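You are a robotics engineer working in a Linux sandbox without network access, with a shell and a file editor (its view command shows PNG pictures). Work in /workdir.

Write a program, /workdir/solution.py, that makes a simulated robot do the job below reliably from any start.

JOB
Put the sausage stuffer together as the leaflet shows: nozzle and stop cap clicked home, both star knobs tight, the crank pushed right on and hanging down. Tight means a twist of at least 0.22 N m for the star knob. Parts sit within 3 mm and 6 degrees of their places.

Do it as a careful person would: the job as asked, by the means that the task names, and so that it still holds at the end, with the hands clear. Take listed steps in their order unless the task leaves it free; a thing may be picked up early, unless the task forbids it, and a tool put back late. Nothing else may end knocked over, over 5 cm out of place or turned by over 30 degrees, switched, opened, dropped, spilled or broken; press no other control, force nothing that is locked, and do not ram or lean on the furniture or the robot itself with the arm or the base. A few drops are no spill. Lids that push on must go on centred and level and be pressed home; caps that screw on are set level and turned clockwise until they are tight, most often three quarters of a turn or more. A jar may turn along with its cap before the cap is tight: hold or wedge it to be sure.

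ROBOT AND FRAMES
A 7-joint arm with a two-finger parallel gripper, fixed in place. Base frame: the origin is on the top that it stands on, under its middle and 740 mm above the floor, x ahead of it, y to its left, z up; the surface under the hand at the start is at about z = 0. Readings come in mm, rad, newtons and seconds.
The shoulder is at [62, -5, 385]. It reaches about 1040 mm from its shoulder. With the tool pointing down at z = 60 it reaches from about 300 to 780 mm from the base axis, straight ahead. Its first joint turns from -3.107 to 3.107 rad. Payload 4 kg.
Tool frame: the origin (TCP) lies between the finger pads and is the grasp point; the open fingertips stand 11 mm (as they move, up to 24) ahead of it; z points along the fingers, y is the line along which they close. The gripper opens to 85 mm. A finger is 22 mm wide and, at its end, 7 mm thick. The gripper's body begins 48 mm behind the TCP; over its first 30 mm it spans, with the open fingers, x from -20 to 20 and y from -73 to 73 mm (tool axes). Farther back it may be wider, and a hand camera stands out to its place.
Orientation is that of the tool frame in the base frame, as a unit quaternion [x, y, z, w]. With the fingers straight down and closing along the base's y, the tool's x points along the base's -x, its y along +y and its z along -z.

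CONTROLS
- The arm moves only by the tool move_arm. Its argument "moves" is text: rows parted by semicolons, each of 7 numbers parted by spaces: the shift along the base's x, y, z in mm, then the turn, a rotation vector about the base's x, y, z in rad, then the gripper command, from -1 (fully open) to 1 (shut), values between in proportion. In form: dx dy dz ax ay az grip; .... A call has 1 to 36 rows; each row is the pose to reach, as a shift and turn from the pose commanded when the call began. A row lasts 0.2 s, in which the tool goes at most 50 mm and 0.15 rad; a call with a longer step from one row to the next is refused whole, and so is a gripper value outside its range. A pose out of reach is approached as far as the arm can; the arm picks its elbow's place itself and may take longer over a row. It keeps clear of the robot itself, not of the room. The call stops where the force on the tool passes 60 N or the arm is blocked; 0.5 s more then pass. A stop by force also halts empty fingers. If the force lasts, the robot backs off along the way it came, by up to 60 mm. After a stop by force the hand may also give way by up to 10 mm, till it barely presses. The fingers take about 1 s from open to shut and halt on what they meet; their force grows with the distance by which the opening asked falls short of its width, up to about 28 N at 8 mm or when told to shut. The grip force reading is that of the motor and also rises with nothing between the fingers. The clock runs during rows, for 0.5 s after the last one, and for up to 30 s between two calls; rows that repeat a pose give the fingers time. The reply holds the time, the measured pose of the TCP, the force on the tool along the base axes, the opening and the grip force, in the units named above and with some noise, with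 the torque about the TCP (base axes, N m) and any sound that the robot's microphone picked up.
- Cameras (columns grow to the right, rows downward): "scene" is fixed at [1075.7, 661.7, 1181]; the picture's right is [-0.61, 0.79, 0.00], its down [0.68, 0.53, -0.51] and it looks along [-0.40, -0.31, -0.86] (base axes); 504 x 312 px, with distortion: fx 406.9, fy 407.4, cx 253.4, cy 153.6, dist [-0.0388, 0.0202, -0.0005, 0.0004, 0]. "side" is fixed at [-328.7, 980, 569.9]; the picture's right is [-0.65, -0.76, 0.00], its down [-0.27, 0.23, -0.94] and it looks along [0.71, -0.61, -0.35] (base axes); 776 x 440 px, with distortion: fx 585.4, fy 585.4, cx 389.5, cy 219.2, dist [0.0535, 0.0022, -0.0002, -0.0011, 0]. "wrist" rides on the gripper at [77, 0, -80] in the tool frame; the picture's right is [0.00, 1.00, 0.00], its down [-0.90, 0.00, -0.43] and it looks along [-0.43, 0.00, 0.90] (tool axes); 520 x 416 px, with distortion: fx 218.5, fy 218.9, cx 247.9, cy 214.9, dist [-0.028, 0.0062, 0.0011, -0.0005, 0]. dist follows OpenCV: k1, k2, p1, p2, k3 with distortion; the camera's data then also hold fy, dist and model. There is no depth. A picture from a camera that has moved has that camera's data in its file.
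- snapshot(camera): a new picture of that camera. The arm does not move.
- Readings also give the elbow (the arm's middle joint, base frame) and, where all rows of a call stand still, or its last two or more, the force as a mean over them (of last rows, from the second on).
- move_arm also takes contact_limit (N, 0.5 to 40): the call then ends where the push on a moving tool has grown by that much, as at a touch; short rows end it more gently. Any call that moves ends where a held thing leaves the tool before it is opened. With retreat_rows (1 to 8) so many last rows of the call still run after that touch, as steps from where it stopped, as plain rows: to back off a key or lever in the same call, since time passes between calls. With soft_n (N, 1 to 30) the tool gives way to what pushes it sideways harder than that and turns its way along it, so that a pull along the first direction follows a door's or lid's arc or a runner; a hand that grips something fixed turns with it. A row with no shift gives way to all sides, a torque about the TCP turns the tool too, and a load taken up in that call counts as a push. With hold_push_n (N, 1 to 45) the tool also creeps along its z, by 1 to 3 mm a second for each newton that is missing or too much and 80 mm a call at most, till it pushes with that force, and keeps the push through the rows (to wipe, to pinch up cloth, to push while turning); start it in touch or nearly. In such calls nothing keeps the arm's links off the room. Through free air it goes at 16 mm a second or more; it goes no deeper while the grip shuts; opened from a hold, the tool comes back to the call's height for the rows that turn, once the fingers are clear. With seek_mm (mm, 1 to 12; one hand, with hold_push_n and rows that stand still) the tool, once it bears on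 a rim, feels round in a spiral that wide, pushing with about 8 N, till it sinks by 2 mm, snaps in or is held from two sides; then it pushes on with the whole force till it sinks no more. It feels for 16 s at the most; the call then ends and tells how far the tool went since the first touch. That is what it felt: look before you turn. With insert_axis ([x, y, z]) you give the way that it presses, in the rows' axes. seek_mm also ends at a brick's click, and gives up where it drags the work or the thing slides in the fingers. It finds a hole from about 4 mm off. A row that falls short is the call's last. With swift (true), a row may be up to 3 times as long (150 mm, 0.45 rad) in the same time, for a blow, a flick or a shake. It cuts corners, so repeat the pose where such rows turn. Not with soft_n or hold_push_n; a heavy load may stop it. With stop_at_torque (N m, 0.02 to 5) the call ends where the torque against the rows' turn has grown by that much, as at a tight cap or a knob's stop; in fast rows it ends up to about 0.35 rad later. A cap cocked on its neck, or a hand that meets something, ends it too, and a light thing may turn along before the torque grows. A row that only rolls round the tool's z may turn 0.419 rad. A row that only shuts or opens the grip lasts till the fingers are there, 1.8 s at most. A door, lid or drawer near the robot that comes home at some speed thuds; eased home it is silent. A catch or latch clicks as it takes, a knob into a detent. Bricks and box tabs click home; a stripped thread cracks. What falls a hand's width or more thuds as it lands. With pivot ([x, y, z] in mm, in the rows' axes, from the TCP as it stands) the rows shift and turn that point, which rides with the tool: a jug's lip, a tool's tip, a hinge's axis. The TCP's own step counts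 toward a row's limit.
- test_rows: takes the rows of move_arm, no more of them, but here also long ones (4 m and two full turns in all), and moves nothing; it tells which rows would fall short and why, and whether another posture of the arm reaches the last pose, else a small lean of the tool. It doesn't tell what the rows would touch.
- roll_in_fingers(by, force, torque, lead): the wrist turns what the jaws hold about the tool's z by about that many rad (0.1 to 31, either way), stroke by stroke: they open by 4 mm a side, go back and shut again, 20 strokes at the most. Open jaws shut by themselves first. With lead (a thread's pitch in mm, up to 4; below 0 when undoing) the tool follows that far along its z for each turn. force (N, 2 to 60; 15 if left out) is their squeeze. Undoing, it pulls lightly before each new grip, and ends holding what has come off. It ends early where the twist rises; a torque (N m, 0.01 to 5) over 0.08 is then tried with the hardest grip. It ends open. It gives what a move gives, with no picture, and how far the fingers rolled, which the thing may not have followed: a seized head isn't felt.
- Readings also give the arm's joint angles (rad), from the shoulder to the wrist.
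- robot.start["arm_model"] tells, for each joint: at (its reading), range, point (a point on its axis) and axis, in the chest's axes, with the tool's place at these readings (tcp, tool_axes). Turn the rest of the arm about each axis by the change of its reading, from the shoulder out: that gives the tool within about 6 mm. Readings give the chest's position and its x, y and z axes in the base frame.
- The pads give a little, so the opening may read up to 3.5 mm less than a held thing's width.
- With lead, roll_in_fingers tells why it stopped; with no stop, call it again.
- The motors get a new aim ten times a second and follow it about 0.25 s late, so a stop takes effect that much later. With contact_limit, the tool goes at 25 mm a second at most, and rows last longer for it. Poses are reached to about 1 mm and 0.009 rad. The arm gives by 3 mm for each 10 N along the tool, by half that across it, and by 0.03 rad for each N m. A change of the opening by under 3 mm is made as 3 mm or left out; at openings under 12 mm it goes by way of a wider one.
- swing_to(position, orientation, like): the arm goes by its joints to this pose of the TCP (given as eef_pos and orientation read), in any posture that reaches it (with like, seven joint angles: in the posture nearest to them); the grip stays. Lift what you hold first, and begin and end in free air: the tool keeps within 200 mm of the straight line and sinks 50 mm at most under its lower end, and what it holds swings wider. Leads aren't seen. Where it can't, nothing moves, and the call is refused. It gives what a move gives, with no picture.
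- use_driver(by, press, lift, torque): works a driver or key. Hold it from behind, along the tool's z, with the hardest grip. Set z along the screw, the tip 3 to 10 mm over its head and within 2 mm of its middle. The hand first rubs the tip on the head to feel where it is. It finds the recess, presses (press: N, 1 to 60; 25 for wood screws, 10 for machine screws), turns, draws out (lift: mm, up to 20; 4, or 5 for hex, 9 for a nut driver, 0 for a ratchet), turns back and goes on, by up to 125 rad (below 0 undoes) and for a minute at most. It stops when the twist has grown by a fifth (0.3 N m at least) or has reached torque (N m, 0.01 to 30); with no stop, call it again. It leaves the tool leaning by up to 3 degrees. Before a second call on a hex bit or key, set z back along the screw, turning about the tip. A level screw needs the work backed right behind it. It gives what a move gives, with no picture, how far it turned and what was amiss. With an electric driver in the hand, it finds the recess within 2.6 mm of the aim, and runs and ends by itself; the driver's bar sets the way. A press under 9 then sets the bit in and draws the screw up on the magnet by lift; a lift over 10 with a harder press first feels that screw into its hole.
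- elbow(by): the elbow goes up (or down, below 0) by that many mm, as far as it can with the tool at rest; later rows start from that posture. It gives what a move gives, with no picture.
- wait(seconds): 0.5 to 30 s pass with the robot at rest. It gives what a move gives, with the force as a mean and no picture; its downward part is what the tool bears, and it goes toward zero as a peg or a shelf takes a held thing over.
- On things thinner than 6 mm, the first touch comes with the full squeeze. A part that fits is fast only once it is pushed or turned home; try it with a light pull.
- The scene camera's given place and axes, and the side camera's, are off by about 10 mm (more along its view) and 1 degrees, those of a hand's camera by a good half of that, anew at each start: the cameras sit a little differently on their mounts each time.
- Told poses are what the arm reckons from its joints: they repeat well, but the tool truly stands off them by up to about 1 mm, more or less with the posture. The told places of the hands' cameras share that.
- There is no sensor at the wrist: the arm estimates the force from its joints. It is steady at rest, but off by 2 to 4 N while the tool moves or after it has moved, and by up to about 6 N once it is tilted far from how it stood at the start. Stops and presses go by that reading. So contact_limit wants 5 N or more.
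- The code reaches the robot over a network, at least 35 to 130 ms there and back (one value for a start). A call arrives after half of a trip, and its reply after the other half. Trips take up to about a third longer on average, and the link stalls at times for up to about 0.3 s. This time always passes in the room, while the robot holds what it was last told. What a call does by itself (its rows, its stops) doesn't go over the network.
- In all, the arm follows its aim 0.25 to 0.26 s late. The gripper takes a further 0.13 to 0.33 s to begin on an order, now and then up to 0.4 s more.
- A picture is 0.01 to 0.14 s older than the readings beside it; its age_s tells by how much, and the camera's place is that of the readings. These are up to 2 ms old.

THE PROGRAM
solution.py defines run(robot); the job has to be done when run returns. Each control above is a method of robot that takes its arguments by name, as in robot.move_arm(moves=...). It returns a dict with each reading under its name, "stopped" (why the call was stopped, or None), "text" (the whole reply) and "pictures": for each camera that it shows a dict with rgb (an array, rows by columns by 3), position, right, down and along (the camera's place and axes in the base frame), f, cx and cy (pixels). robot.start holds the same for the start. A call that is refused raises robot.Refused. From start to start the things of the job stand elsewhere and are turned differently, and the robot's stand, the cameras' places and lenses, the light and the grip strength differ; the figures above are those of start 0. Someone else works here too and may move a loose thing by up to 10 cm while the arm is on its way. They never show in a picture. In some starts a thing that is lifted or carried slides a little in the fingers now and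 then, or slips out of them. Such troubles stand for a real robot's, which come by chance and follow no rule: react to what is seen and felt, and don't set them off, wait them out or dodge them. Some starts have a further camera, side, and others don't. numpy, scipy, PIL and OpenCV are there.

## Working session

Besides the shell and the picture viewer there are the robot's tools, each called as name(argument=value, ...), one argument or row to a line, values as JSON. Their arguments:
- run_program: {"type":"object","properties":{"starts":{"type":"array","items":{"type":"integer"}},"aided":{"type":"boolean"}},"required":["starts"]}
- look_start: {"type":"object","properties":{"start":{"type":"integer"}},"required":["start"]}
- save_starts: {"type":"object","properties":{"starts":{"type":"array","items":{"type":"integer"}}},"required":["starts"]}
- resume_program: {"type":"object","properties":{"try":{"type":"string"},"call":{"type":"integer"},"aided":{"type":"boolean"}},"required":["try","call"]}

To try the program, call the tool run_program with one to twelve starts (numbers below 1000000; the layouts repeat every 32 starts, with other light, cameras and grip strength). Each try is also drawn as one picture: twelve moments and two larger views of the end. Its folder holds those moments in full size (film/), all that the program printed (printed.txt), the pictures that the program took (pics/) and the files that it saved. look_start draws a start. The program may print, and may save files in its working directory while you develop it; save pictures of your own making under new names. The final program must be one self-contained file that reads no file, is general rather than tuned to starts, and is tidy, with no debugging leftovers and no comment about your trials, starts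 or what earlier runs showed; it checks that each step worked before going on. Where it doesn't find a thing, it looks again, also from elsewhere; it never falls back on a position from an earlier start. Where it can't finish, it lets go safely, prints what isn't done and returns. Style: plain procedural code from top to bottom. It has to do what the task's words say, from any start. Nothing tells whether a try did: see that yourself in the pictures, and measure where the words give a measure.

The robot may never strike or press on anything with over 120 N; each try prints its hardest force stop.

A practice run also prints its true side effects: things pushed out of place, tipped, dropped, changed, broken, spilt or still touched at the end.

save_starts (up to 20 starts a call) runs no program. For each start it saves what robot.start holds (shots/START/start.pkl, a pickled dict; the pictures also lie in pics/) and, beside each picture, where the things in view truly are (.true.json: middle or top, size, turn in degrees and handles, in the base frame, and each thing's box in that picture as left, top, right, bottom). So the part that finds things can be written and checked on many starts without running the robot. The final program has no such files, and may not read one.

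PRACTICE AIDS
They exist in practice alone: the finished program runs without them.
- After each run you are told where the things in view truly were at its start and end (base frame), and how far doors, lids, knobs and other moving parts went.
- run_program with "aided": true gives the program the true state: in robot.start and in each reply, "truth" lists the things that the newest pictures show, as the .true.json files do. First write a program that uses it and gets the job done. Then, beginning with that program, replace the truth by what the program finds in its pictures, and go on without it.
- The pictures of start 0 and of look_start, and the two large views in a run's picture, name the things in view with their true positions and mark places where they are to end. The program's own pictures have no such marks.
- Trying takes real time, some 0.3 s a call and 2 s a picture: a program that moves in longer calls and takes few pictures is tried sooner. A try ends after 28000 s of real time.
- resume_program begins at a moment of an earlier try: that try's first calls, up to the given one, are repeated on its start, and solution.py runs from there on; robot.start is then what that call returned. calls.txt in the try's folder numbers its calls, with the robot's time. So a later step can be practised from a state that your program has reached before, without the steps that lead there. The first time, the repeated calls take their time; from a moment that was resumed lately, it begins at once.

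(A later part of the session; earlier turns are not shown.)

```bash
cd /workdir; cat src/f_*.py
```

```text
# ---------------------------------------------------------------------------
# Room for the hand, and ways through it
# ---------------------------------------------------------------------------

WORKSPACE = np.array([[-640, -560, 0], [700, 410, 950]])     # about the base; a wall stands behind the leaflet
ALLOWANCE = np.array([1, 1, 2, 2, 2] * 2 + [3, 5, 5, 5, 5, 8])     # mm kept free round each of the hand's boxes
CORNERS = np.array(list(np.ndindex(2, 2, 2)))[:, None]


def shape_of(name):
    return SHAPES[name.split()[0]]


def raised(T, by):
    return shift(0, 0, by) @ T


def backed(T, by):
    return T @ shift(0, 0, -by)


def obstacles(job, *leave_out):
    points = np.concatenate([apply(T, shape_of(name)["skin"]) for name, T in job["things"].items() if name not in leave_out])
    cells, cell_of = np.unique((points / 20).round(), axis=0, return_inverse=True)
    return {"points": points, "cells": cells * 20, "cell of": cell_of.ravel(), "tree": cKDTree(points)}


def hand_corners(opening):
    boxes = hand_boxes(opening)
    return np.where(CORNERS, boxes[:, 0], boxes[:, 1])


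def box_gaps(boxes, P):
    return (norm(np.maximum(np.maximum(boxes[:, 0] - P[:, None], P[:, None] - boxes[:, 1]), 0), axis=2) - ALLOWANCE).min(1)


def slack(job, room, T, opening, load=None):
    """Spare room (mm, 30 at most) round the hand and forearm at pose T, and round the points that they carry."""
    boxes, spare = hand_boxes(opening), [30]
    corners = apply(inv(job["things"]["base"]) @ T, hand_corners(opening))
    spare.append((np.minimum(corners - WORKSPACE[0], WORKSPACE[1] - corners).min(2) - ALLOWANCE).min())
    cells = apply(inv(T), room["cells"])
    near = np.flatnonzero((np.abs(cells - [20, 0, -165]) < [125, 125, 245]).all(1))
    gaps = np.full(len(cells), 99.0)
    gaps[near] = box_gaps(boxes, cells[near])
    close = (gaps < min(gaps.min() + 25, 48))[room["cell of"]]
    spare.append(box_gaps(boxes, apply(inv(T), room["points"][close])).min(initial=30))
    forearm = np.linspace(elbow_at(job, T), backed(T, job["hand length"])[:3, 3], 12)
    spare.append(room["tree"].query(forearm, distance_upper_bound=100)[0].min() - 65)
    spare.append(WORKSPACE[1, 1] - apply(inv(job["things"]["base"]), forearm)[:, 1].max() - 50)
    if load is not None:
        points = apply(T, load)
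        spare += [room["tree"].query(points, distance_upper_bound=30)[0].min() - 1, points[:, 2].min() - job["bench"] + 1]
    return min(spare)


def barred(job, T):
    """Whether the arm was once stopped on its way to about this pose."""
    return any(distance(T, other, 100) < 40 for other in job["barred"])


def strain(job, room, poses, opening):
    """A cost for working at the poses: it grows near joint limits and obstacles, and is endless beyond them."""
    postures = [posture(job, T) for T in poses]
    margin = min(margin for _, margin in postures)
    if margin < 0.12 or np.abs(np.diff([q[6] for q, _ in postures])).max() > 4:
        return np.inf
    spare = 30
    for T in poses:
        spare = min(spare, slack(job, room, T, opening))
        if spare < 0 or barred(job, T):
            return np.inf
    return lean_of(poses[0]) ** 2 + 8 * max(0, 0.5 - margin) ** 2 + 1.5 / (2 + spare) + 0.02 * postures[0][0][6] ** 2


def carried_points(job):
    if job["held"]:
        return apply(job["in hand"], shape_of(job["held"])["skin"][::3])


def exits(job, T):
    """Short ways from pose T to places from which the hand might rise."""
    unwound = turn(0.4 * posture(job, T)[0][6] * Z)
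    for roll in (SAME, unwound):
        yield [T, T @ roll]
        yield [T, raised(T @ roll, 60)]
        for back in (50, 110):
            yield [T, backed(T, back), backed(T @ roll, back)]
    for back in (0, 50, 110):
        for side in circle(70, n=8):
            yield [T, backed(T, back), shift(*side, 0) @ backed(T, back)]


def route(job, B):
    """Legs from the present pose to pose B: out and up, across (turning about the arm's first axis), down and in."""
    A, room, load = job["aim"], obstacles(job, job["held"]), carried_points(job)

    def clear(poses, needed):
        fine = subdivide(poses, 12, 0.1)
        postures = [posture(job, T) for T in [poses[0], *fine]]
        return (min(margin for _, margin in postures) > min(0.1, postures[0][1] - 0.02)
                and np.abs(np.diff([q[6] for q, _ in postures])).max() < 4
                and all(slack(job, room, T, job["opening"], load) > needed for T in fine))

    def climb(ways, height, needed):
        while ways:
            low, (joints, margin) = polar(job, ways[0][-1]), posture(job, ways[0][-1])
            over = np.r_[low[:2], max(height, low[2]), low[3:]]
            easy = np.r_[low[0], 450, over[2], 0, 0, low[5] - 0.7 * joints[6]]
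            for share in (0, 0.06, 0.12, 0.2, 0.3, 0.45, 0.7, 1):
                way = ways[0] + [from_polar(job, *place) for place in np.linspace(low, over + share * (easy - over), 3)[1:]]
                if posture(job, way[-1])[1] > min(0.2, margin - 0.01) and clear(way, needed):
                    return way
            del ways[0]

    ends = [slack(job, room, T, job["opening"], load) for T in (A, B)]
    far = distance(A, B, 200) > 40
    for needed in (18, 8, 1):
        ways = [list(exits(job, T)) for T in (A, B)]
        for height in max(A[2, 3], B[2, 3]) + np.arange(0, 391, 30):
            up, down = (climb(way, height, min(needed / 4, end - 1)) for way, end in zip(ways, ends))
            for extra in 2 * np.pi * np.array([0, 1, -1])[:, None] * np.eye(6)[5] if up and down else []:
                across = [from_polar(job, *place) for place in np.linspace(polar(job, up[-1]), polar(job, down[-1]) + extra, 13)]
                if clear(across, needed if far else min(needed, min(ends) - 1)):
                    return up[1:], across[1:] if far else [down[-1]], down[-2::-1]
    job["barred"].append(B)
    raise Trouble("no clear way for the hand")


# ---------------------------------------------------------------------------
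# Grasps. Every part goes home along its own -z.
# ---------------------------------------------------------------------------

def pinch(width, point, depth, yaw, tilt):
    """The tool's pose with the fingertips so deep beyond a point; tilt > 0 leans it to the camera's side."""
    return shift(*point) @ turn(yaw * Z) @ turn(np.radians(tilt) * Y) @ DOWN @ shift(0, 0, depth - fingertip(width))


def low_pinch(width, y, yaw, tilt, height=1.8):
    """The tool's pose for a low thing at y: the fingers' lowest corner stays just over the bench."""
    side = 1 if tilt > 0 else -1
    corner = side * np.interp(abs(tilt), [0, 15, 30, 45, 60], [11, 9, 3.5, 0, -3])
    point = apply(standing(0, y, yaw), np.array([corner, 0, height]))
    return pinch(width, point, 0, yaw, tilt) @ shift(-11 * side, 0, 0)


QUARTER = np.pi / 2
TILTS = (0, -12, 12, -24, 24, -36, 36, -48)
ACROSS, LENGTHWISE, ALL_ROUND = (0, np.pi), (-QUARTER, QUARTER), np.arange(12) * np.pi / 6

# For each part: its place on the base; the way (mm) from first touch to there; the last mm of that, which take a
# push of so many N; its number of like turns; grasps to fit it with, further ones to move it with and ones to press
# it home with, each as (width, tool pose as the part lies, extra cost); and ways to take it if it has fallen over,
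# each as (width, a point in it, how far beside that point, turns of the hand from closing across the part's axis).
PARTS = {
    "nozzle": {"place": shift(0, -82, 26.5) @ FORWARD, "way": 26, "stiff": 10, "push": 26, "turns": 24,
               "fit": [(20, pinch(20, (0, y, 26), depth, yaw, tilt), extra)
                       for y, depth, extra in ((-39, 12, 0), (-39, 7, 0.5), (-64, 7, 0.8), (-80, 6, 1.2))
                       for yaw in (-QUARTER, QUARTER) for tilt in (0, -12, 12, -24, -36)]},
    "pin": {"place": shift(11.8, -69.9, 47.3), "way": 34, "stiff": 8, "push": 12, "turns": 24,
            "fit": [(14.6, low_pinch(14.6, -10, QUARTER, tilt), 0) for tilt in (-45, -55)],
            "move": [(14.6 + 12 * abs(skew), low_pinch(14.6, -9.3, yaw + skew, tilt, height), 2 * abs(skew) + height / 4)
                     for yaw in (-QUARTER, QUARTER) for skew in (0, -0.3, 0.3, -0.6, 0.6)
                     for tilt in (0, 15, -15, 28, -30, -45) for height in (1.8, 4.5)],
            "press": [(14.6, LYING["pin"] @ pinch(14.6, (0, 0, 12), 6, 0, tilt), 0) for tilt in TILTS[:3]]},
    "barrel": {"place": shift(0, 0, 52), "way": 10, "stiff": 2, "push": 5, "turns": 24,
               "fit": [(7, shift(42.3, 0, 92) @ turn(0.13 * Y) @ pinch(7, (0, 0, 0), 16, yaw, tilt), abs(tilt) / 30)
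                       for yaw in (-QUARTER, QUARTER) for tilt in TILTS[:5]],
               "fallen": [(10, (0, 0, z), side, ACROSS) for z in (95.5, 4.5) for side in (-41, 41)]},
    "piston": {"place": shift(0, 0, 52), "way": 100, "stiff": 3, "push": 8, "turns": 24,
               "fit": [(13.6, pinch(13.6, (0, 0, 150), 14, 0, tilt), 0) for tilt in TILTS],
               "fallen": [(13.6, (0, 0, z), 0, ACROSS) for z in (65, 100)]},
    "bridge": {"place": shift(0, 0, 152), "way": 78, "stiff": 3, "push": 8, "turns": 1,
               "fit": [(44, pinch(44, (2, 0, 32), 12, yaw, tilt), 0) for yaw in (-QUARTER, QUARTER) for tilt in TILTS[:7]],
               "move": [(32, pinch(32, (-10, 0, 32), 12, yaw, tilt), 0.3) for yaw in (0, np.pi) for tilt in TILTS],
               "fallen": [(44, (2, -3, 27), 0, ACROSS), (17, (11.9, -40, 27.5), 0, ALL_ROUND)]},
    "knob": {"place": shift(66.1, 0, 159.7), "way": 13.3, "stiff": 10, "push": 5, "turns": 24,
             "fit": [(38, pinch(38, (0, 0, 23), 5.5, QUARTER, 0), 0)],
             "move": [(38, pinch(38, (0, 0, 23), 7, QUARTER, tilt), 0) for tilt in TILTS],
             "fallen": [(38, (0, 0, 23.5), 0, ALL_ROUND)]},
    "cap": {"place": shift(0, 0, 220.6), "way": 9, "stiff": 6, "push": 16, "turns": 24,
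            "fit": [(26, pinch(26, (0, 0, 18), 9, 0, tilt), abs(tilt) / 30) for tilt in TILTS[:3]],
            "move": [(26, pinch(26, (0, 0, 18), 8, 0, tilt), 0) for tilt in TILTS],
            "fallen": [(26, (0, 0, 17), 0, ALL_ROUND)]},
    "crank": {"place": shift(0, 0, 152) @ SHAFT @ shift(0, 0, 49.1), "way": 20.5, "stiff": 14, "push": 22, "turns": 1,
              "fit": [(22.2, low_pinch(22.2, 0, np.sign(tilt) * QUARTER, tilt), 0) for tilt in (-45, -55, -35, -20, 25, 15, 1)],
              "move": [(22, pinch(22, (0, -65, 42), 12, yaw, tilt), 0.3) for yaw in ALL_ROUND for tilt in TILTS]
              + [(22.2, low_pinch(22.2, 0, yaw, tilt), 0) for yaw in (-QUARTER, QUARTER) for tilt in (0, 15, -15, -30)],
              "fallen": [(22, (0, -65, 38), 0, ACROSS), (18, (0, 0, 9), 0, LENGTHWISE)]},
}
STEPS = ["nozzle", "pin", "barrel", "piston", "bridge", "knob 1", "knob 2", "cap", "crank"]


def part_of(name):
    return PARTS[name.split()[0]]


def lying(name):
    return LYING.get(name.split()[0], SAME)


def like_turns(name):
    n = part_of(name)["turns"]
    return [turn(2 * np.pi * k / n * Z) for k in range(n)]


def best_pick(job, room, name, P, width, G):
    """The easiest way to take a part at pose P with grasp G or a like one: (cost, that grasp, opening)."""
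    best = (np.inf, G, width)
    for S in like_turns(name):
        T = P @ S @ G
        if lean_of(T) ** 2 < min(best[0], 1.2):
            for spare, extra in ((22, 0), (9, 0.5)):
                cost = extra + strain(job, room, [T, backed(T, 35), backed(T, 70), raised(T, 50), raised(T, 120)], width + spare)
                best = min(best, (cost, S @ G, width + spare), key=lambda option: option[0])
                if cost < np.inf:
                    break
    return best


def home_of(job, name):
    return job["things"]["base"] @ turn(np.pi * Z * (name == "knob 2")) @ part_of(name)["place"]


def best_fitting(job, room, name, width, G):
    """The easiest way to bring a part home with grasp G: (cost, the part's pose there)."""
    best, way = (np.inf, None), part_of(name)["way"]
    for S in like_turns(name):
        Q = home_of(job, name) @ S
        T = backed(Q, -8 * (name == "pin")) @ G
        if lean_of(T) ** 2 < best[0]:
            cost = strain(job, room, [T, backed(Q, -way / 2) @ G, backed(Q, -way - 12) @ G, backed(T, 60)], width + 9)
            best = min(best, (cost, Q), key=lambda option: option[0])
    return best


def grasps_of(name, *uses):
    return [(width, inv(lying(name)) @ G, extra) for use in uses for width, G, extra in part_of(name).get(use, [])]


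def fallen_grasps(job, name, P):
    """Grasps, with level fingers, for a part that has fallen over and lies at pose P."""
    for width, point, side, yaws in part_of(name)["fallen"]:
        x, y, z = apply(P, np.array(point, float))
        place = raised(standing(x, y, np.arctan2(P[1, 2], P[0, 2])), job["bench"]) @ shift(0, side, 0)
        for yaw, tilt in product(yaws, (0, -20, 20, -35, 35, -45, 45, -55, 55)):
            G = inv(P) @ place @ low_pinch(width, 0, yaw, tilt, max(1.8, z - job["bench"] - 12))
            if box_gaps(hand_boxes(width + 18), apply(inv(G), shape_of(name)["skin"])).min() > 0:
                yield width, G, 1.5 * abs(np.sin(yaw))


def has_fallen(job, name):
    return "fallen" in part_of(name) and job["things"][name][2, 2] < 0.8


def in_nozzle_lane(job, points):
    x, y, _ = apply(inv(job["things"]["base"]), points).T
    return (np.abs(x) < 48) & (y < -85) & (y > -235)


def free_spots(job, room, name):
    """Places for a part on the bare bench, in easy reach and away from the part that is due, the best first."""
    grid = apply(job["things"]["base"], np.mgrid[-440:441:20, -180:141:20, 0:1].reshape(3, -1).T.astype(float))
    taken = np.concatenate([room["cells"][room["cells"][:, 2] < 250], grid[in_nozzle_lane(job, grid)]])
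    free = cKDTree(taken[:, :2]).query(grid[:, :2])[0]
    bare = np.min([colour_at(job["survey"], "bench", grid[None] + [*side, 0])[0] for side in circle(45, n=4)], 0) > 0.3
    x, y, _ = (grid - job["shoulder"]).T
    worth = (np.minimum(free, 130) - 0.4 * np.maximum(0, np.abs(np.hypot(x, y) - 490) - 70)
             - 100 * np.maximum(0, np.abs(np.arctan2(y, x)) - 1.3))
    due = STEPS[min(len(job["done"]), len(STEPS) - 1)]
    if due != name and due in job["things"]:
        worth -= 200 * (norm(grid - job["things"][due][:3, 3], axis=1) < 230)
    worth[(free < 45) | ~bare] = -np.inf
    while worth.max() > -np.inf:
        spot = grid[worth.argmax()]
        yield spot
        worth[norm(grid - spot, axis=1) < 70] = -np.inf


def pick_plans(job, name, *uses):
    """The ways to take a part from where it is, the best first."""
    room, plans, grasps = obstacles(job, name), [], grasps_of(name, *uses)
    if has_fallen(job, name):
        grasps = fallen_grasps(job, name, job["things"][name]) if "move" in uses else []
    for width, G, extra in grasps:
        cost, G, opening = best_pick(job, room, name, job["things"][name], width, G)
        if cost < np.inf:
            plans.append({"cost": cost + extra, "grasp": G, "width": width, "opening": opening})
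    return sorted(plans, key=lambda plan: plan["cost"])


def cheapest(plans):
    return min((plan for plan in plans if plan["cost"] < np.inf), key=lambda plan: plan["cost"], default=None)


def plan_fitting(job, name):
    """The best plan to take a part from where it lies and fit it, or None."""
    room, plans = obstacles(job, name), []
    for pick in pick_plans(job, name, "fit"):
        cost, Q = best_fitting(job, room, name, pick["width"], pick["grasp"])
        plans.append({**pick, "cost": pick["cost"] + cost, "to": Q})
    return cheapest(plans)


def plan_pressing(job, name):
    return cheapest(pick_plans(job, name, "press" if "press" in part_of(name) else "fit"))


def laid(name, lies, width, G):
    """The like pose to lies in which grasp G can lay a part on the bench, with both fingers equally high, or None."""
    Q = min((lies @ S for S in like_turns(name)), key=lambda Q: round(abs((Q @ G)[2, 1]), 3) + ((Q @ G)[2, 2] > 0))
    return Q if lean_of(Q @ G) < 1 and apply(Q @ G, hand_corners(width))[..., 2].min() > -3.5 else None


def refitting_costs(job, name):
    """A function that tells how hard it will be, when a part's turn comes, to take it from a pose and fit it."""
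    built = {other: home_of(job, other) for other in STEPS[:STEPS.index(name)]}
    job = {**job, "things": {**job["things"], **built}}
    room, fixed = obstacles(job, name), obstacles(job, *STEPS[STEPS.index(name):])
    fits = [(extra + best_fitting(job, fixed, name, width, G)[0], width, G) for width, G, extra in grasps_of(name, "fit")]
    fits = sorted(fits, key=lambda option: option[0])[:3]
    return lambda Q: min(cost + best_pick(job, room, name, Q, width, G)[0] for cost, width, G in fits)


def righting_costs(job, name, lies):
    """A function that tells how hard it will be to take a fallen part from a pose so that it can be stood up."""
    room = obstacles(job, name)
    grasps = [(width, G) for width, G, extra in fallen_grasps(job, name, raised(lies, job["bench"]))
              if extra < 0.1 and laid(name, SAME, width, G) is not None]
    return lambda Q: min((best_pick(job, room, name, Q, width, G)[0] for width, G in grasps), default=0)


def plan_laying(job, name, picks, lies, cost_after):
    """The best plan to take a part in one of the given ways and lay it down so at a free place, or None."""
    picks = [(pick, laid(name, lies, pick["width"], pick["grasp"])) for pick in picks]
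    picks = [(pick, like) for pick, like in picks if like is not None][:4]
    room, skin, plans = obstacles(job, name), apply(lies, shape_of(name)["skin"][::5]), []
    middle = (skin.min(0) + skin.max(0)) / 2 * [1, 1, 0]
    for count, spot in enumerate(free_spots(job, room, name) if picks else []):
        for yaw in ALL_ROUND:
            level = shift(*spot) @ turn(yaw * Z) @ shift(*-middle)
            points = apply(level, skin)
            if room["tree"].query(points)[0].min() < 25 or in_nozzle_lane(job, points).any():
                continue
            after = cost_after(level @ lies)
            for pick, like in picks if after < np.inf else []:
                T = level @ like @ pick["grasp"]
                fall = max(0, job["bench"] + 1.5 - apply(T, hand_corners(pick["width"]))[..., 2].min())
                T = raised(T, fall)
                cost = strain(job, room, [T, backed(T, 70), raised(T, 50), raised(T, 120)], pick["width"] + 22) + fall / 4
                plans.append({**pick, "cost": pick["cost"] + cost + after, "to": T @ inv(pick["grasp"])})
        if count >= 2 and cheapest(plans):
            break
    return cheapest(plans)


def plan_placing(job, name, picks):
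    """The best plan to lay a part down so that it can be fitted from there, or else stood up from there."""
    kind = name.split()[0]
    lies = TIPPED[kind][0] if kind == "nozzle" else lying(name)
    plan = plan_laying(job, name, picks, lies, refitting_costs(job, name)) if picks else None
    for lies in TIPPED[kind] if has_fallen(job, name) else []:
        plan = plan or plan_laying(job, name, picks, lies, righting_costs(job, name, lies))
    return plan


def plan_moving(job, name):
    return plan_placing(job, name, pick_plans(job, name, "fit", "move"))
```

```bash
cd /workdir; cat src/h_*.py; cat dbg.py build.py
```

```text
# ---------------------------------------------------------------------------
# Taking parts and putting them down
# ---------------------------------------------------------------------------

def hover(job, name, plan):
    """Bring the open hand before the grasp of a plan."""
    if plan["opening"] < job["opening"]:
        set_opening(job, plan["opening"])
    travel(job, backed(job["things"][name] @ plan["grasp"], 70))
    set_opening(job, plan["opening"])


def approach(job, name, planner):
    """Hover over a loose part, with a plan that a close picture bears out. None if there is no plan."""
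    for _ in range(4):
        plan, before = planner(job, name), job["things"][name]
        if plan is None:
            return None
        hover(job, name, plan)
        T = refine(job, name, take_picture(job), before, ON_BENCH, (12, 8, 5, 3))
        if T is None:
            look_for(job, name)
            continue
        job["things"][name] = T
        spin = turn(heading(inv(before) @ T) * Z) if part_of(name)["turns"] > 1 else SAME
        if distance(before @ spin, T, 40) < 5:
            return {**plan, "grasp": inv(spin) @ plan["grasp"], "to": plan["to"] @ spin}
    raise Trouble("the %s does not stay put" % name)


def grasp(job, name, plan):
    T = job["things"][name] @ plan["grasp"]
    move(job, T, mm=5, contact_limit=10)
    if distance(job["tool"], T, 0) < 4:
        set_opening(job, 0)
        if max(3, 0.6 * plan["width"] - 4) < job["opening"] < plan["width"] + 5:
            job["held"], job["in hand"] = name, inv(job["tool"]) @ job["things"][name]
            if name == "pin":       # the fingers turn it square to them
                axis, head = job["in hand"][:3, 2], shift(*apply(job["in hand"], 9.5 * Z))
                job["in hand"] = head @ turn(np.cross(axis, unit(axis * [1, 0, 1]))) @ inv(head) @ job["in hand"]
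            return
        set_opening(job, plan["opening"])
    move(job, backed(T, 70), mm=15)
    raise Trouble("the fingers did not close on the %s" % name)


def take(job, name, plan):
    grasp(job, name, plan)
    move(job, raised(job["aim"], 12), mm=4)
    look_in_hand(job, take_picture(job))


def holding_at(job, Q):
    """The tool's pose that brings the held part to pose Q."""
    return Q @ inv(job["in hand"])


def let_go(job, Q, spare=11):
    """Release the held part at pose Q and draw the hand back."""
    job["things"][job["held"]], job["held"] = Q, None
    set_opening(job, job["opening"] + spare)
    job["aim"] = job["tool"]
    move(job, backed(job["aim"], 70), mm=15)


def set_down(job, Q):
    travel(job, raised(holding_at(job, Q), 15))
    look_in_hand(job, take_picture(job))
    move(job, holding_at(job, Q), mm=3, contact_limit=6)
    let_go(job, Q, 18)


def plan_unloading(job):
    """The best plan to lay the held part down, or None."""
    return plan_placing(job, job["held"], [{"cost": 0, "grasp": inv(job["in hand"]), "width": job["opening"]}])


def put_aside(job, name):
    """Move a part to a free place from which it can be fitted. False if there is no way to."""
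    plan = approach(job, name, plan_moving)
    if plan:
        fallen = has_fallen(job, name)
        take(job, name, plan)
        if distance(job["in hand"], inv(plan["grasp"]), 40) > 6:
            plan = plan_unloading(job) or plan
        set_down(job, plan["to"])
        if fallen:
            look_for(job, name)
    return bool(plan)


def in_the_way(job, name, *planners):
    """A loose part that keeps the planners from a plan for the named one."""
    others = sorted(set(loose_parts(job)) - {name}, key=lambda other: norm(middle_of(job, other) - middle_of(job, name)))
    trial = {**job, "things": dict(job["things"])}
    for other in others:
        del trial["things"][other]
        if any(planner(trial, name) for planner in planners):
            return other
    job["barred"].clear()
    look_for(job, name)
    raise Trouble("the %s cannot be got at" % name)


def shift_part(job, name, depth=2):
    """Put a part aside, and before that whatever is in its way."""
    look_over(job, name)
    if not put_aside(job, name):
        if not depth:
            raise Trouble("the %s cannot be got at" % name)
        shift_part(job, in_the_way(job, name, plan_moving), depth - 1)
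        shift_part(job, name, depth - 1)


def fetch(job, name):
    """Take a part so that it can be fitted, and return the pose at which it will be home."""
    moved = False
    for _ in range(7):
        look_over(job, name)
        blocking = [other for other in loose_parts(job) if name == "nozzle" != other
                    and in_nozzle_lane(job, points_of(job, other)).any()]
        for other in blocking:
            shift_part(job, other)
        plan = approach(job, name, plan_fitting)
        if plan:
            take(job, name, plan)
            return plan["to"]
        if moved and not has_fallen(job, name):
            shift_part(job, in_the_way(job, name, plan_fitting))
            moved = False
        elif put_aside(job, name):
            moved = True
        else:
            shift_part(job, in_the_way(job, name, plan_fitting, plan_moving))
    raise Trouble("the %s cannot be taken so that it fits" % name)


# ---------------------------------------------------------------------------
# Fitting parts
# ---------------------------------------------------------------------------

PITCH = 1.5         # mm, of the knobs' thread
TIGHT = 0.4         # N m


def gap_to(job, Q):
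    """How far the held part is short of pose Q, along its way in."""
    return (inv(Q) @ job["tool"] @ job["in hand"])[2, 3]


def slide(job, Q, gap, limit=8):
    """Move the held part along its way in or out until it is so far short of pose Q, or meets something."""
    move(job, shift(*(gap - gap_to(job, Q)) * Q[:3, 2]) @ job["aim"], mm=2, contact_limit=limit)
    return gap_to(job, Q)


def press(job, Q, force, **options):
    read(job, job["robot"].move_arm(moves=rows_text(job, [job["aim"]] * 10), hold_push_n=force,
                                    insert_axis=(-Q[:3, 2]).tolist(), **options))
    job["aim"] = job["tool"]
    check_hold(job)
    return gap_to(job, Q)


def insert(job, name, Q):
    """Slide the held part into its place as far as it goes without a push."""
    way, stiff = part_of(name)["way"], part_of(name)["stiff"]
    travel(job, holding_at(job, backed(Q, -way - 14)))
    for attempt in range(3):
        view = take_picture(job)
        look_in_hand(job, view)
        seat = stuffer_offset(job, view, name) @ Q
        T = holding_at(job, backed(seat, -way - 5))
        move(job, T, mm=5, rad=0.03)
        arrive(job, T)
        gap, before = slide(job, seat, stiff), np.inf
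        while stiff + 1.5 < gap < before - 1.5 and (attempt or gap < way - 3):
            before, gap = gap, press(job, seat, 10, **{"seek_mm": 3} if attempt else {})
            if stiff + 1.5 < gap < before - 1.5:
                gap = slide(job, seat, stiff)
        if gap <= stiff + 1.5:
            return
        slide(job, seat, way + 14, 25)
    raise Trouble("the %s does not go in" % name)


def screw(job, Q, by):
    """Turn the held knob clockwise by so many rad and let go. True if it became tight on the way."""
    job["things"][job["held"]], job["held"] = Q, None
    place, tight = job["tool"][:2, 3], False
    for _ in range(6):
        if by < 0.5 or tight:
            break
        reply = read(job, job["robot"].roll_in_fingers(by=min(by, 12), force=20, torque=TIGHT, lead=PITCH))
        by, tight = by - reply["fingers rolled"], "rose to the torque" in reply["text"]
        job["aim"], job["grip"] = job["tool"], 1 - job["opening"] / 42.5
        move(job, pose([*place, job["tool"][2, 3]], (turn(heading(job["tool"]) * Z) @ DOWN)[:3, :3]))
    above = raised(job["aim"], 70)
    move(job, above, mm=15)
    move(job, above @ turn(0.5 * job["reply"]["joint angles"][6] * Z))
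    return tight


def drive_home(job, name, Q):
    """Push or screw the held part the last of its way, and let go of it."""
    for more in (0, 9, 18):
        gap = press(job, Q, part_of(name)["push"] + more)
        if job["snapped"] or name not in ("nozzle", "cap"):
            break
    press(job, Q, 2)
    if "knob" in name:
        screw(job, Q, max(1, (gap - 0.7) / PITCH * 2 * np.pi))
    else:
        let_go(job, backed(Q, -max(gap, 0)))


def on_its_way_home(job, name):
    if name not in job["things"]:
        return False
    offset = inv(home_of(job, name)) @ job["things"][name]
    return norm(offset[:2, 3]) < 5 and offset[2, 2] > 0.98 and offset[2, 3] < part_of(name)["way"]


def regrasp(job, name):
    """Take hold again of a part that is on the stuffer, and return the pose at which it will be home."""
    plan = plan_pressing(job, name)
    if plan is None:
        raise Trouble("the %s cannot be got at on the stuffer" % name)
    hover(job, name, plan)
    grasp(job, name, plan)
    return backed(job["things"][name], (inv(home_of(job, name)) @ job["things"][name])[2, 3])


def fit(job, name):
    job["snapped"] = False
    if not on_its_way_home(job, name):
        Q = fetch(job, name)
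        insert(job, name, Q)
        if name == "pin":
            let_go(job, backed(Q, -gap_to(job, Q) / 2))
        else:
            drive_home(job, name, Q)
    if look_at_seat(job, name) > 2:
        drive_home(job, name, regrasp(job, name))
        if look_at_seat(job, name) > 3:
            raise Trouble("the %s is not home" % name)
    job["done"].append(name)


def tighten(job, name):
    if not screw(job, regrasp(job, name), 36) or look_at_seat(job, name) > 3:
        raise Trouble("the %s is not tight" % name)


# ---------------------------------------------------------------------------
# The job
# ---------------------------------------------------------------------------

def lower(job):
    """Let the held part down on the spot until it meets something, and release it."""
    move(job, raised(job["aim"], job["bench"] - job["aim"][2, 3]), mm=10, contact_limit=6)
    let_go(job, job["tool"] @ job["in hand"], 18)


def recover(job):
    """After trouble: end with an empty hand."""
    settle(job, 2)
    job["aim"], name = job["tool"], job["held"]
    if name:
        job["things"][name] = job["tool"] @ job["in hand"]
        if job["opening"] < 3 or on_its_way_home(job, name):
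            let_go(job, job["things"][name])
            if not on_its_way_home(job, name):
                look_for(job, name)
        elif plan := plan_unloading(job):
            set_down(job, plan["to"])
        else:
            lower(job)


def keep_trying(job, step, *names):
    for attempt in range(8):
        try:
            if attempt:
                recover(job)
            step(job, *names)
            return True
        except Exception as trouble:
            print("Trouble:", trouble)
    return False


def stand_clear(job):
    recover(job)
    look_at(job, on_base(job, 0, -30, 120), 380)


def run(robot):
    job = start_job(robot)
    tasks = ([(survey,)] + [(fit, name) for name in STEPS[:-2]] + [(tighten, name) for name in ("knob 2", "knob 1") * 2]
             + [(fit, name) for name in STEPS[-2:]])
    while tasks and keep_trying(job, *tasks[0]):
        del tasks[0]
    if "base" in job["things"] and not keep_trying(job, stand_clear) and job["held"]:
        lower(job)
    if tasks:
        print("Not done:", ", ".join(" ".join([step.__name__, *names]) for step, *names in dict.fromkeys(tasks)))


# ======================= debugging harness (not part of the final program) =======================
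import pickle, time, re, traceback, base64, zlib
import builtins
LOG = open('log.txt', 'w')
def print(*a):
    builtins.print(*a, file=LOG, flush=True)
    if isinstance(a[-1], Exception) and not isinstance(a[-1], Trouble): builtins.print(traceback.format_exc(), file=LOG, flush=True); DBG['troubles'].insert(0, 'BUG ' + repr(a[-1])[:80])
np.set_printoptions(precision=1, suppress=True, linewidth=200)
DBG = {'calls': 0, 'job': None, 'n': 0, 'truth': None, 't0': time.time(), 'troubles': []}
_Trouble_init = Trouble.__init__
Trouble.__init__ = lambda s, m: (DBG['troubles'].append(m), _Trouble_init(s, m))[1]
def six(v): return '[%.1f %.1f %.1f | %.1f %.1f %.1f]' % (*v[:3], *np.degrees(v[3:]))
class Spy:
    def __init__(s, r): s.r, s.start, s.Refused = r, r.start, r.Refused
    def __getattr__(s, name):
        def call(**k):
            DBG['calls'] += 1
            rep = getattr(s.r, name)(**k)
            if name == 'roll_in_fingers' and 'fingers rolled' not in rep: print('KEYS', list(rep)); rep['fingers rolled'] = float(re.search(r'rolled: (\S+)', rep['text'])[1])
            if rep.get('truth'): DBG['truth'] = rep['truth']
            if 'eef_pos' in rep:
                opts = {a: b for a, b in k.items() if a not in ('moves', 'seconds', 'position', 'orientation', 'like', 'insert_axis')}
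                known = ('time_s', 'eef_pos', 'orientation', 'wrist_', 'gripper_', 'joint', 'elbow', 'chest', 'mean')
                extra = ' / '.join(l for l in rep['text'].split('\n') if l.strip() and not l.startswith(known)).replace("the force on the tool changed by as much as was asked; the commanded pose now lies on the row's line, as far along as the tool got", 'TOUCH')
                if (opts and 'contact_limit' not in opts) or rep['stopped'] or extra or VERBOSE:
                    print('   #%d %s %s t=%.0f F=%s M=%s w=%.1f %s' % (DBG['calls'], name, opts, rep['time_s'], np.array(rep['wrist_force']), np.round(rep['wrist_torque'], 2).tolist(), rep['gripper_width'], extra[:330]))
            return rep
        return call
VERBOSE = SKIP = False
def save_overlay(view, items, tag):
    sc = 2; im = cv2.resize(view['image'][:, :, ::-1].clip(0, 255).astype(np.uint8), None, fx=sc, fy=sc, interpolation=cv2.INTER_CUBIC)
    for k, (shape, T) in enumerate(items):
        C = inv(view['camera']) @ T; idx = outline_points(shape, C, view, np.zeros((0, 3, 3)))
        for u in (project(view, apply(C, shape['points'][idx])) + .5) * sc - .5: cv2.circle(im, (int(u[0] * 16), int(u[1] * 16)), 8, [(0, 255, 0), (0, 255, 255), (255, 0, 255)][k % 3], -1, cv2.LINE_AA, 4)
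    cv2.putText(im, '%d %s' % (view.get('n', 0), tag), (5, 25), 0, .8, (0, 255, 255), 2)
    cv2.imwrite('o%03d_%s.jpg' % (view.get('n', 0), tag.replace(' ', '_')), im)
def wrap(name, after=None, before=None):
    if name not in globals(): return
    f = globals()[name]
    def g(*a, **k):
        state = before(*a, **k) if before else None
        r = f(*a, **k)
        if after: after(r, state, *a, **k)
        return r
    g.__name__ = name; globals()[name] = g
def slim(job): return {k: v for k, v in job.items() if k not in ('robot', 'reply', 'survey')}
def a_pic(view, st, job):
    DBG['n'] += 1; view['n'] = DBG['n']
    pickle.dump(({**view, 'image': view['image'].astype(np.uint8)}, slim(job), DBG['truth']), open('p%03d.pkl' % DBG['n'], 'wb'))
wrap('take_picture', a_pic)
_fit_pose = fit_pose
def fit_pose(*a, **k):
    r = _fit_pose(*a, **k); DBG['fit'] = r; return r
_colour_match = colour_match
def colour_match(*a, **k):
    r = _colour_match(*a, **k); DBG['match'] = r; return r
def a_refine(r, st, job, name, view, T, leeway, reaches, frame=None):
    import sys
    who = sys._getframe(2).f_code.co_name; F, sup = DBG['fit']
    if who == 'look_over' and r is not None: return
    fr = shift(*T[:3, 3]) if frame is None else frame
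    print('  %s %s pic %d %s sup %.2f col %.2f %s w=%.1f' % (who, name, view['n'], 'ok' if r is not None else 'BAD', sup, DBG['match'][0], six(step_between(SAME, inv(fr) @ F @ inv(T) @ fr)), job['opening']))
    save_overlay(view, [(shape_of(name), F)], who + ' ' + name)
wrap('refine', a_refine)
def a_stuffer(r, st, job, view, name):
    B = job['things']['base']; print('  stuffer pic %d sup %.2f %s' % (view['n'], DBG['fit'][1], (r @ B - B)[:3, 3]))
wrap('stuffer_offset', a_stuffer)
def a_seat(r, st, job, name): print('  SEAT', name, 'gap %.1f' % r, 'snapped' * job['snapped'])
wrap('look_at_seat', a_seat)
def a_sight(r, st, job, name, views, middle, reach, leeway):
    if len(views) < 8 or not r or r[0][0] < .2:
        print('  sightings', name, 'pic', views[-1]['n'], ['%.2f %s tip %.0f' % (m, apply(inv(job['things']['base']), c).round(), np.degrees(np.arccos(T[2, 2]))) for m, T, c in r[:3]])
        if r and reach < 200:
            for v in views: save_overlay(v, [(shape_of(name), r[0][1])], 'close ' + name)
wrap('sightings', a_sight)
def a_travel(r, st, job, T):
    q = np.array(job['reply']['joint angles']); d = q - posture(job, T)[0]
    e = job['reply']['elbow'] - elbow_at(job, T)
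    if norm(e) > 35 or norm(step_between(job['tool'], T)[:3]) > 1.5: print('  travel #%d elbow %s q=%s off %s' % (DBG['calls'], e, np.round(q, 2).tolist(), six(step_between(T, job['tool']))))
wrap('travel', a_travel)
def a_plan(p, st, job, name):
    print(' plan', name, p and 'cost %.1f lean %.0f>%.0f width %.0f opening %.0f' % (p['cost'], *[np.degrees(angle_between((T @ p['grasp'])[:3, 2], -Z)) for T in (job['things'][name], p.get('to', job['things'][name]))], p['width'], p['opening']), 'to tip %.0f' % np.degrees(np.arccos(np.clip(p['to'][2, 2], -1, 1))) if p and 'to' in p else '')
wrap('plan_fitting', a_plan); wrap('plan_moving', a_plan); wrap('plan_pressing', a_plan)
def a_gap(r, st, job, Q, *a, **k): print('    -> part at', six(step_between(SAME, inv(Q) @ job['tool'] @ job['in hand'])))
wrap('slide', a_gap); wrap('press', a_gap)
def b_step(job, name, *a):
    print('== %s (call %d, %.0f s real)' % (name, DBG['calls'], time.time() - DBG['t0']))
    pickle.dump((DBG['calls'], DBG['n'], slim(job), [{**v, 'image': v['image'].astype(np.uint8), 'colours': None} for v in job['survey']]), open('state_%s_%d.pkl' % (name.replace(' ', ''), DBG['calls']), 'wb'))
wrap('fit', None, b_step); wrap('tighten', None, b_step)
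if RESUME:
    _fit, _tighten = fit, tighten
    def survey(job): pass
    def fit(job, name): name in job['done'] or _fit(job, name)
    def tighten(job, name): DBG['skip'] or _tighten(job, name)
_start_job = start_job
def start_job(robot):
    if RESUME:
        DBG['calls'], DBG['n'], job, views = pickle.loads(zlib.decompress(base64.b64decode(RESUME)))
        for v in views: v['image'] = cv2.imdecode(v['image'], 1).astype(np.float32); del v['colours']
        job.update(robot=robot, survey=views); DBG['skip'] = 'cap' in job['done'] or SKIP
    else: job = _start_job(robot)
    DBG['job'] = job
    return job
_run = run
def run(robot):
    try: _run(Spy(robot))
    except Exception as e:
        print(traceback.format_exc()); builtins.print(repr(e))
    builtins.print('done:', DBG['job']['done'][-1:], 'troubles', len(DBG['troubles']), list(dict.fromkeys(DBG['troubles']))[:4], 'sim %.0f s' % DBG['job']['reply']['time_s'])
    builtins.print('calls', DBG['calls'], 'pictures', DBG['n'], 'real %.0f s' % (time.time() - DBG['t0']))
import sys,glob,pickle,zlib,base64,cv2
s=''.join(open(f).read() for f in sorted(glob.glob('src/*.py')))
a=sys.argv[1:]
if a and a[0]!='final':
    res=None
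    for x in a:
        if x.endswith('.pkl'):
            c,n,job,views=pickle.load(open(x,'rb')); print('resume at call',c)
            for v in views: v['image']=cv2.imencode('.jpg',v['image'])[1]; v['hand']=v['hand']
            res=base64.b64encode(zlib.compress(pickle.dumps((c,n,job,views))))
    s+='\nRESUME=%r\n'%res+open('dbg.py').read()+''.join(open(x).read() for x in a if x.endswith('.py'))
open('solution.py','w').write(s); compile(s,'solution.py','exec')
```

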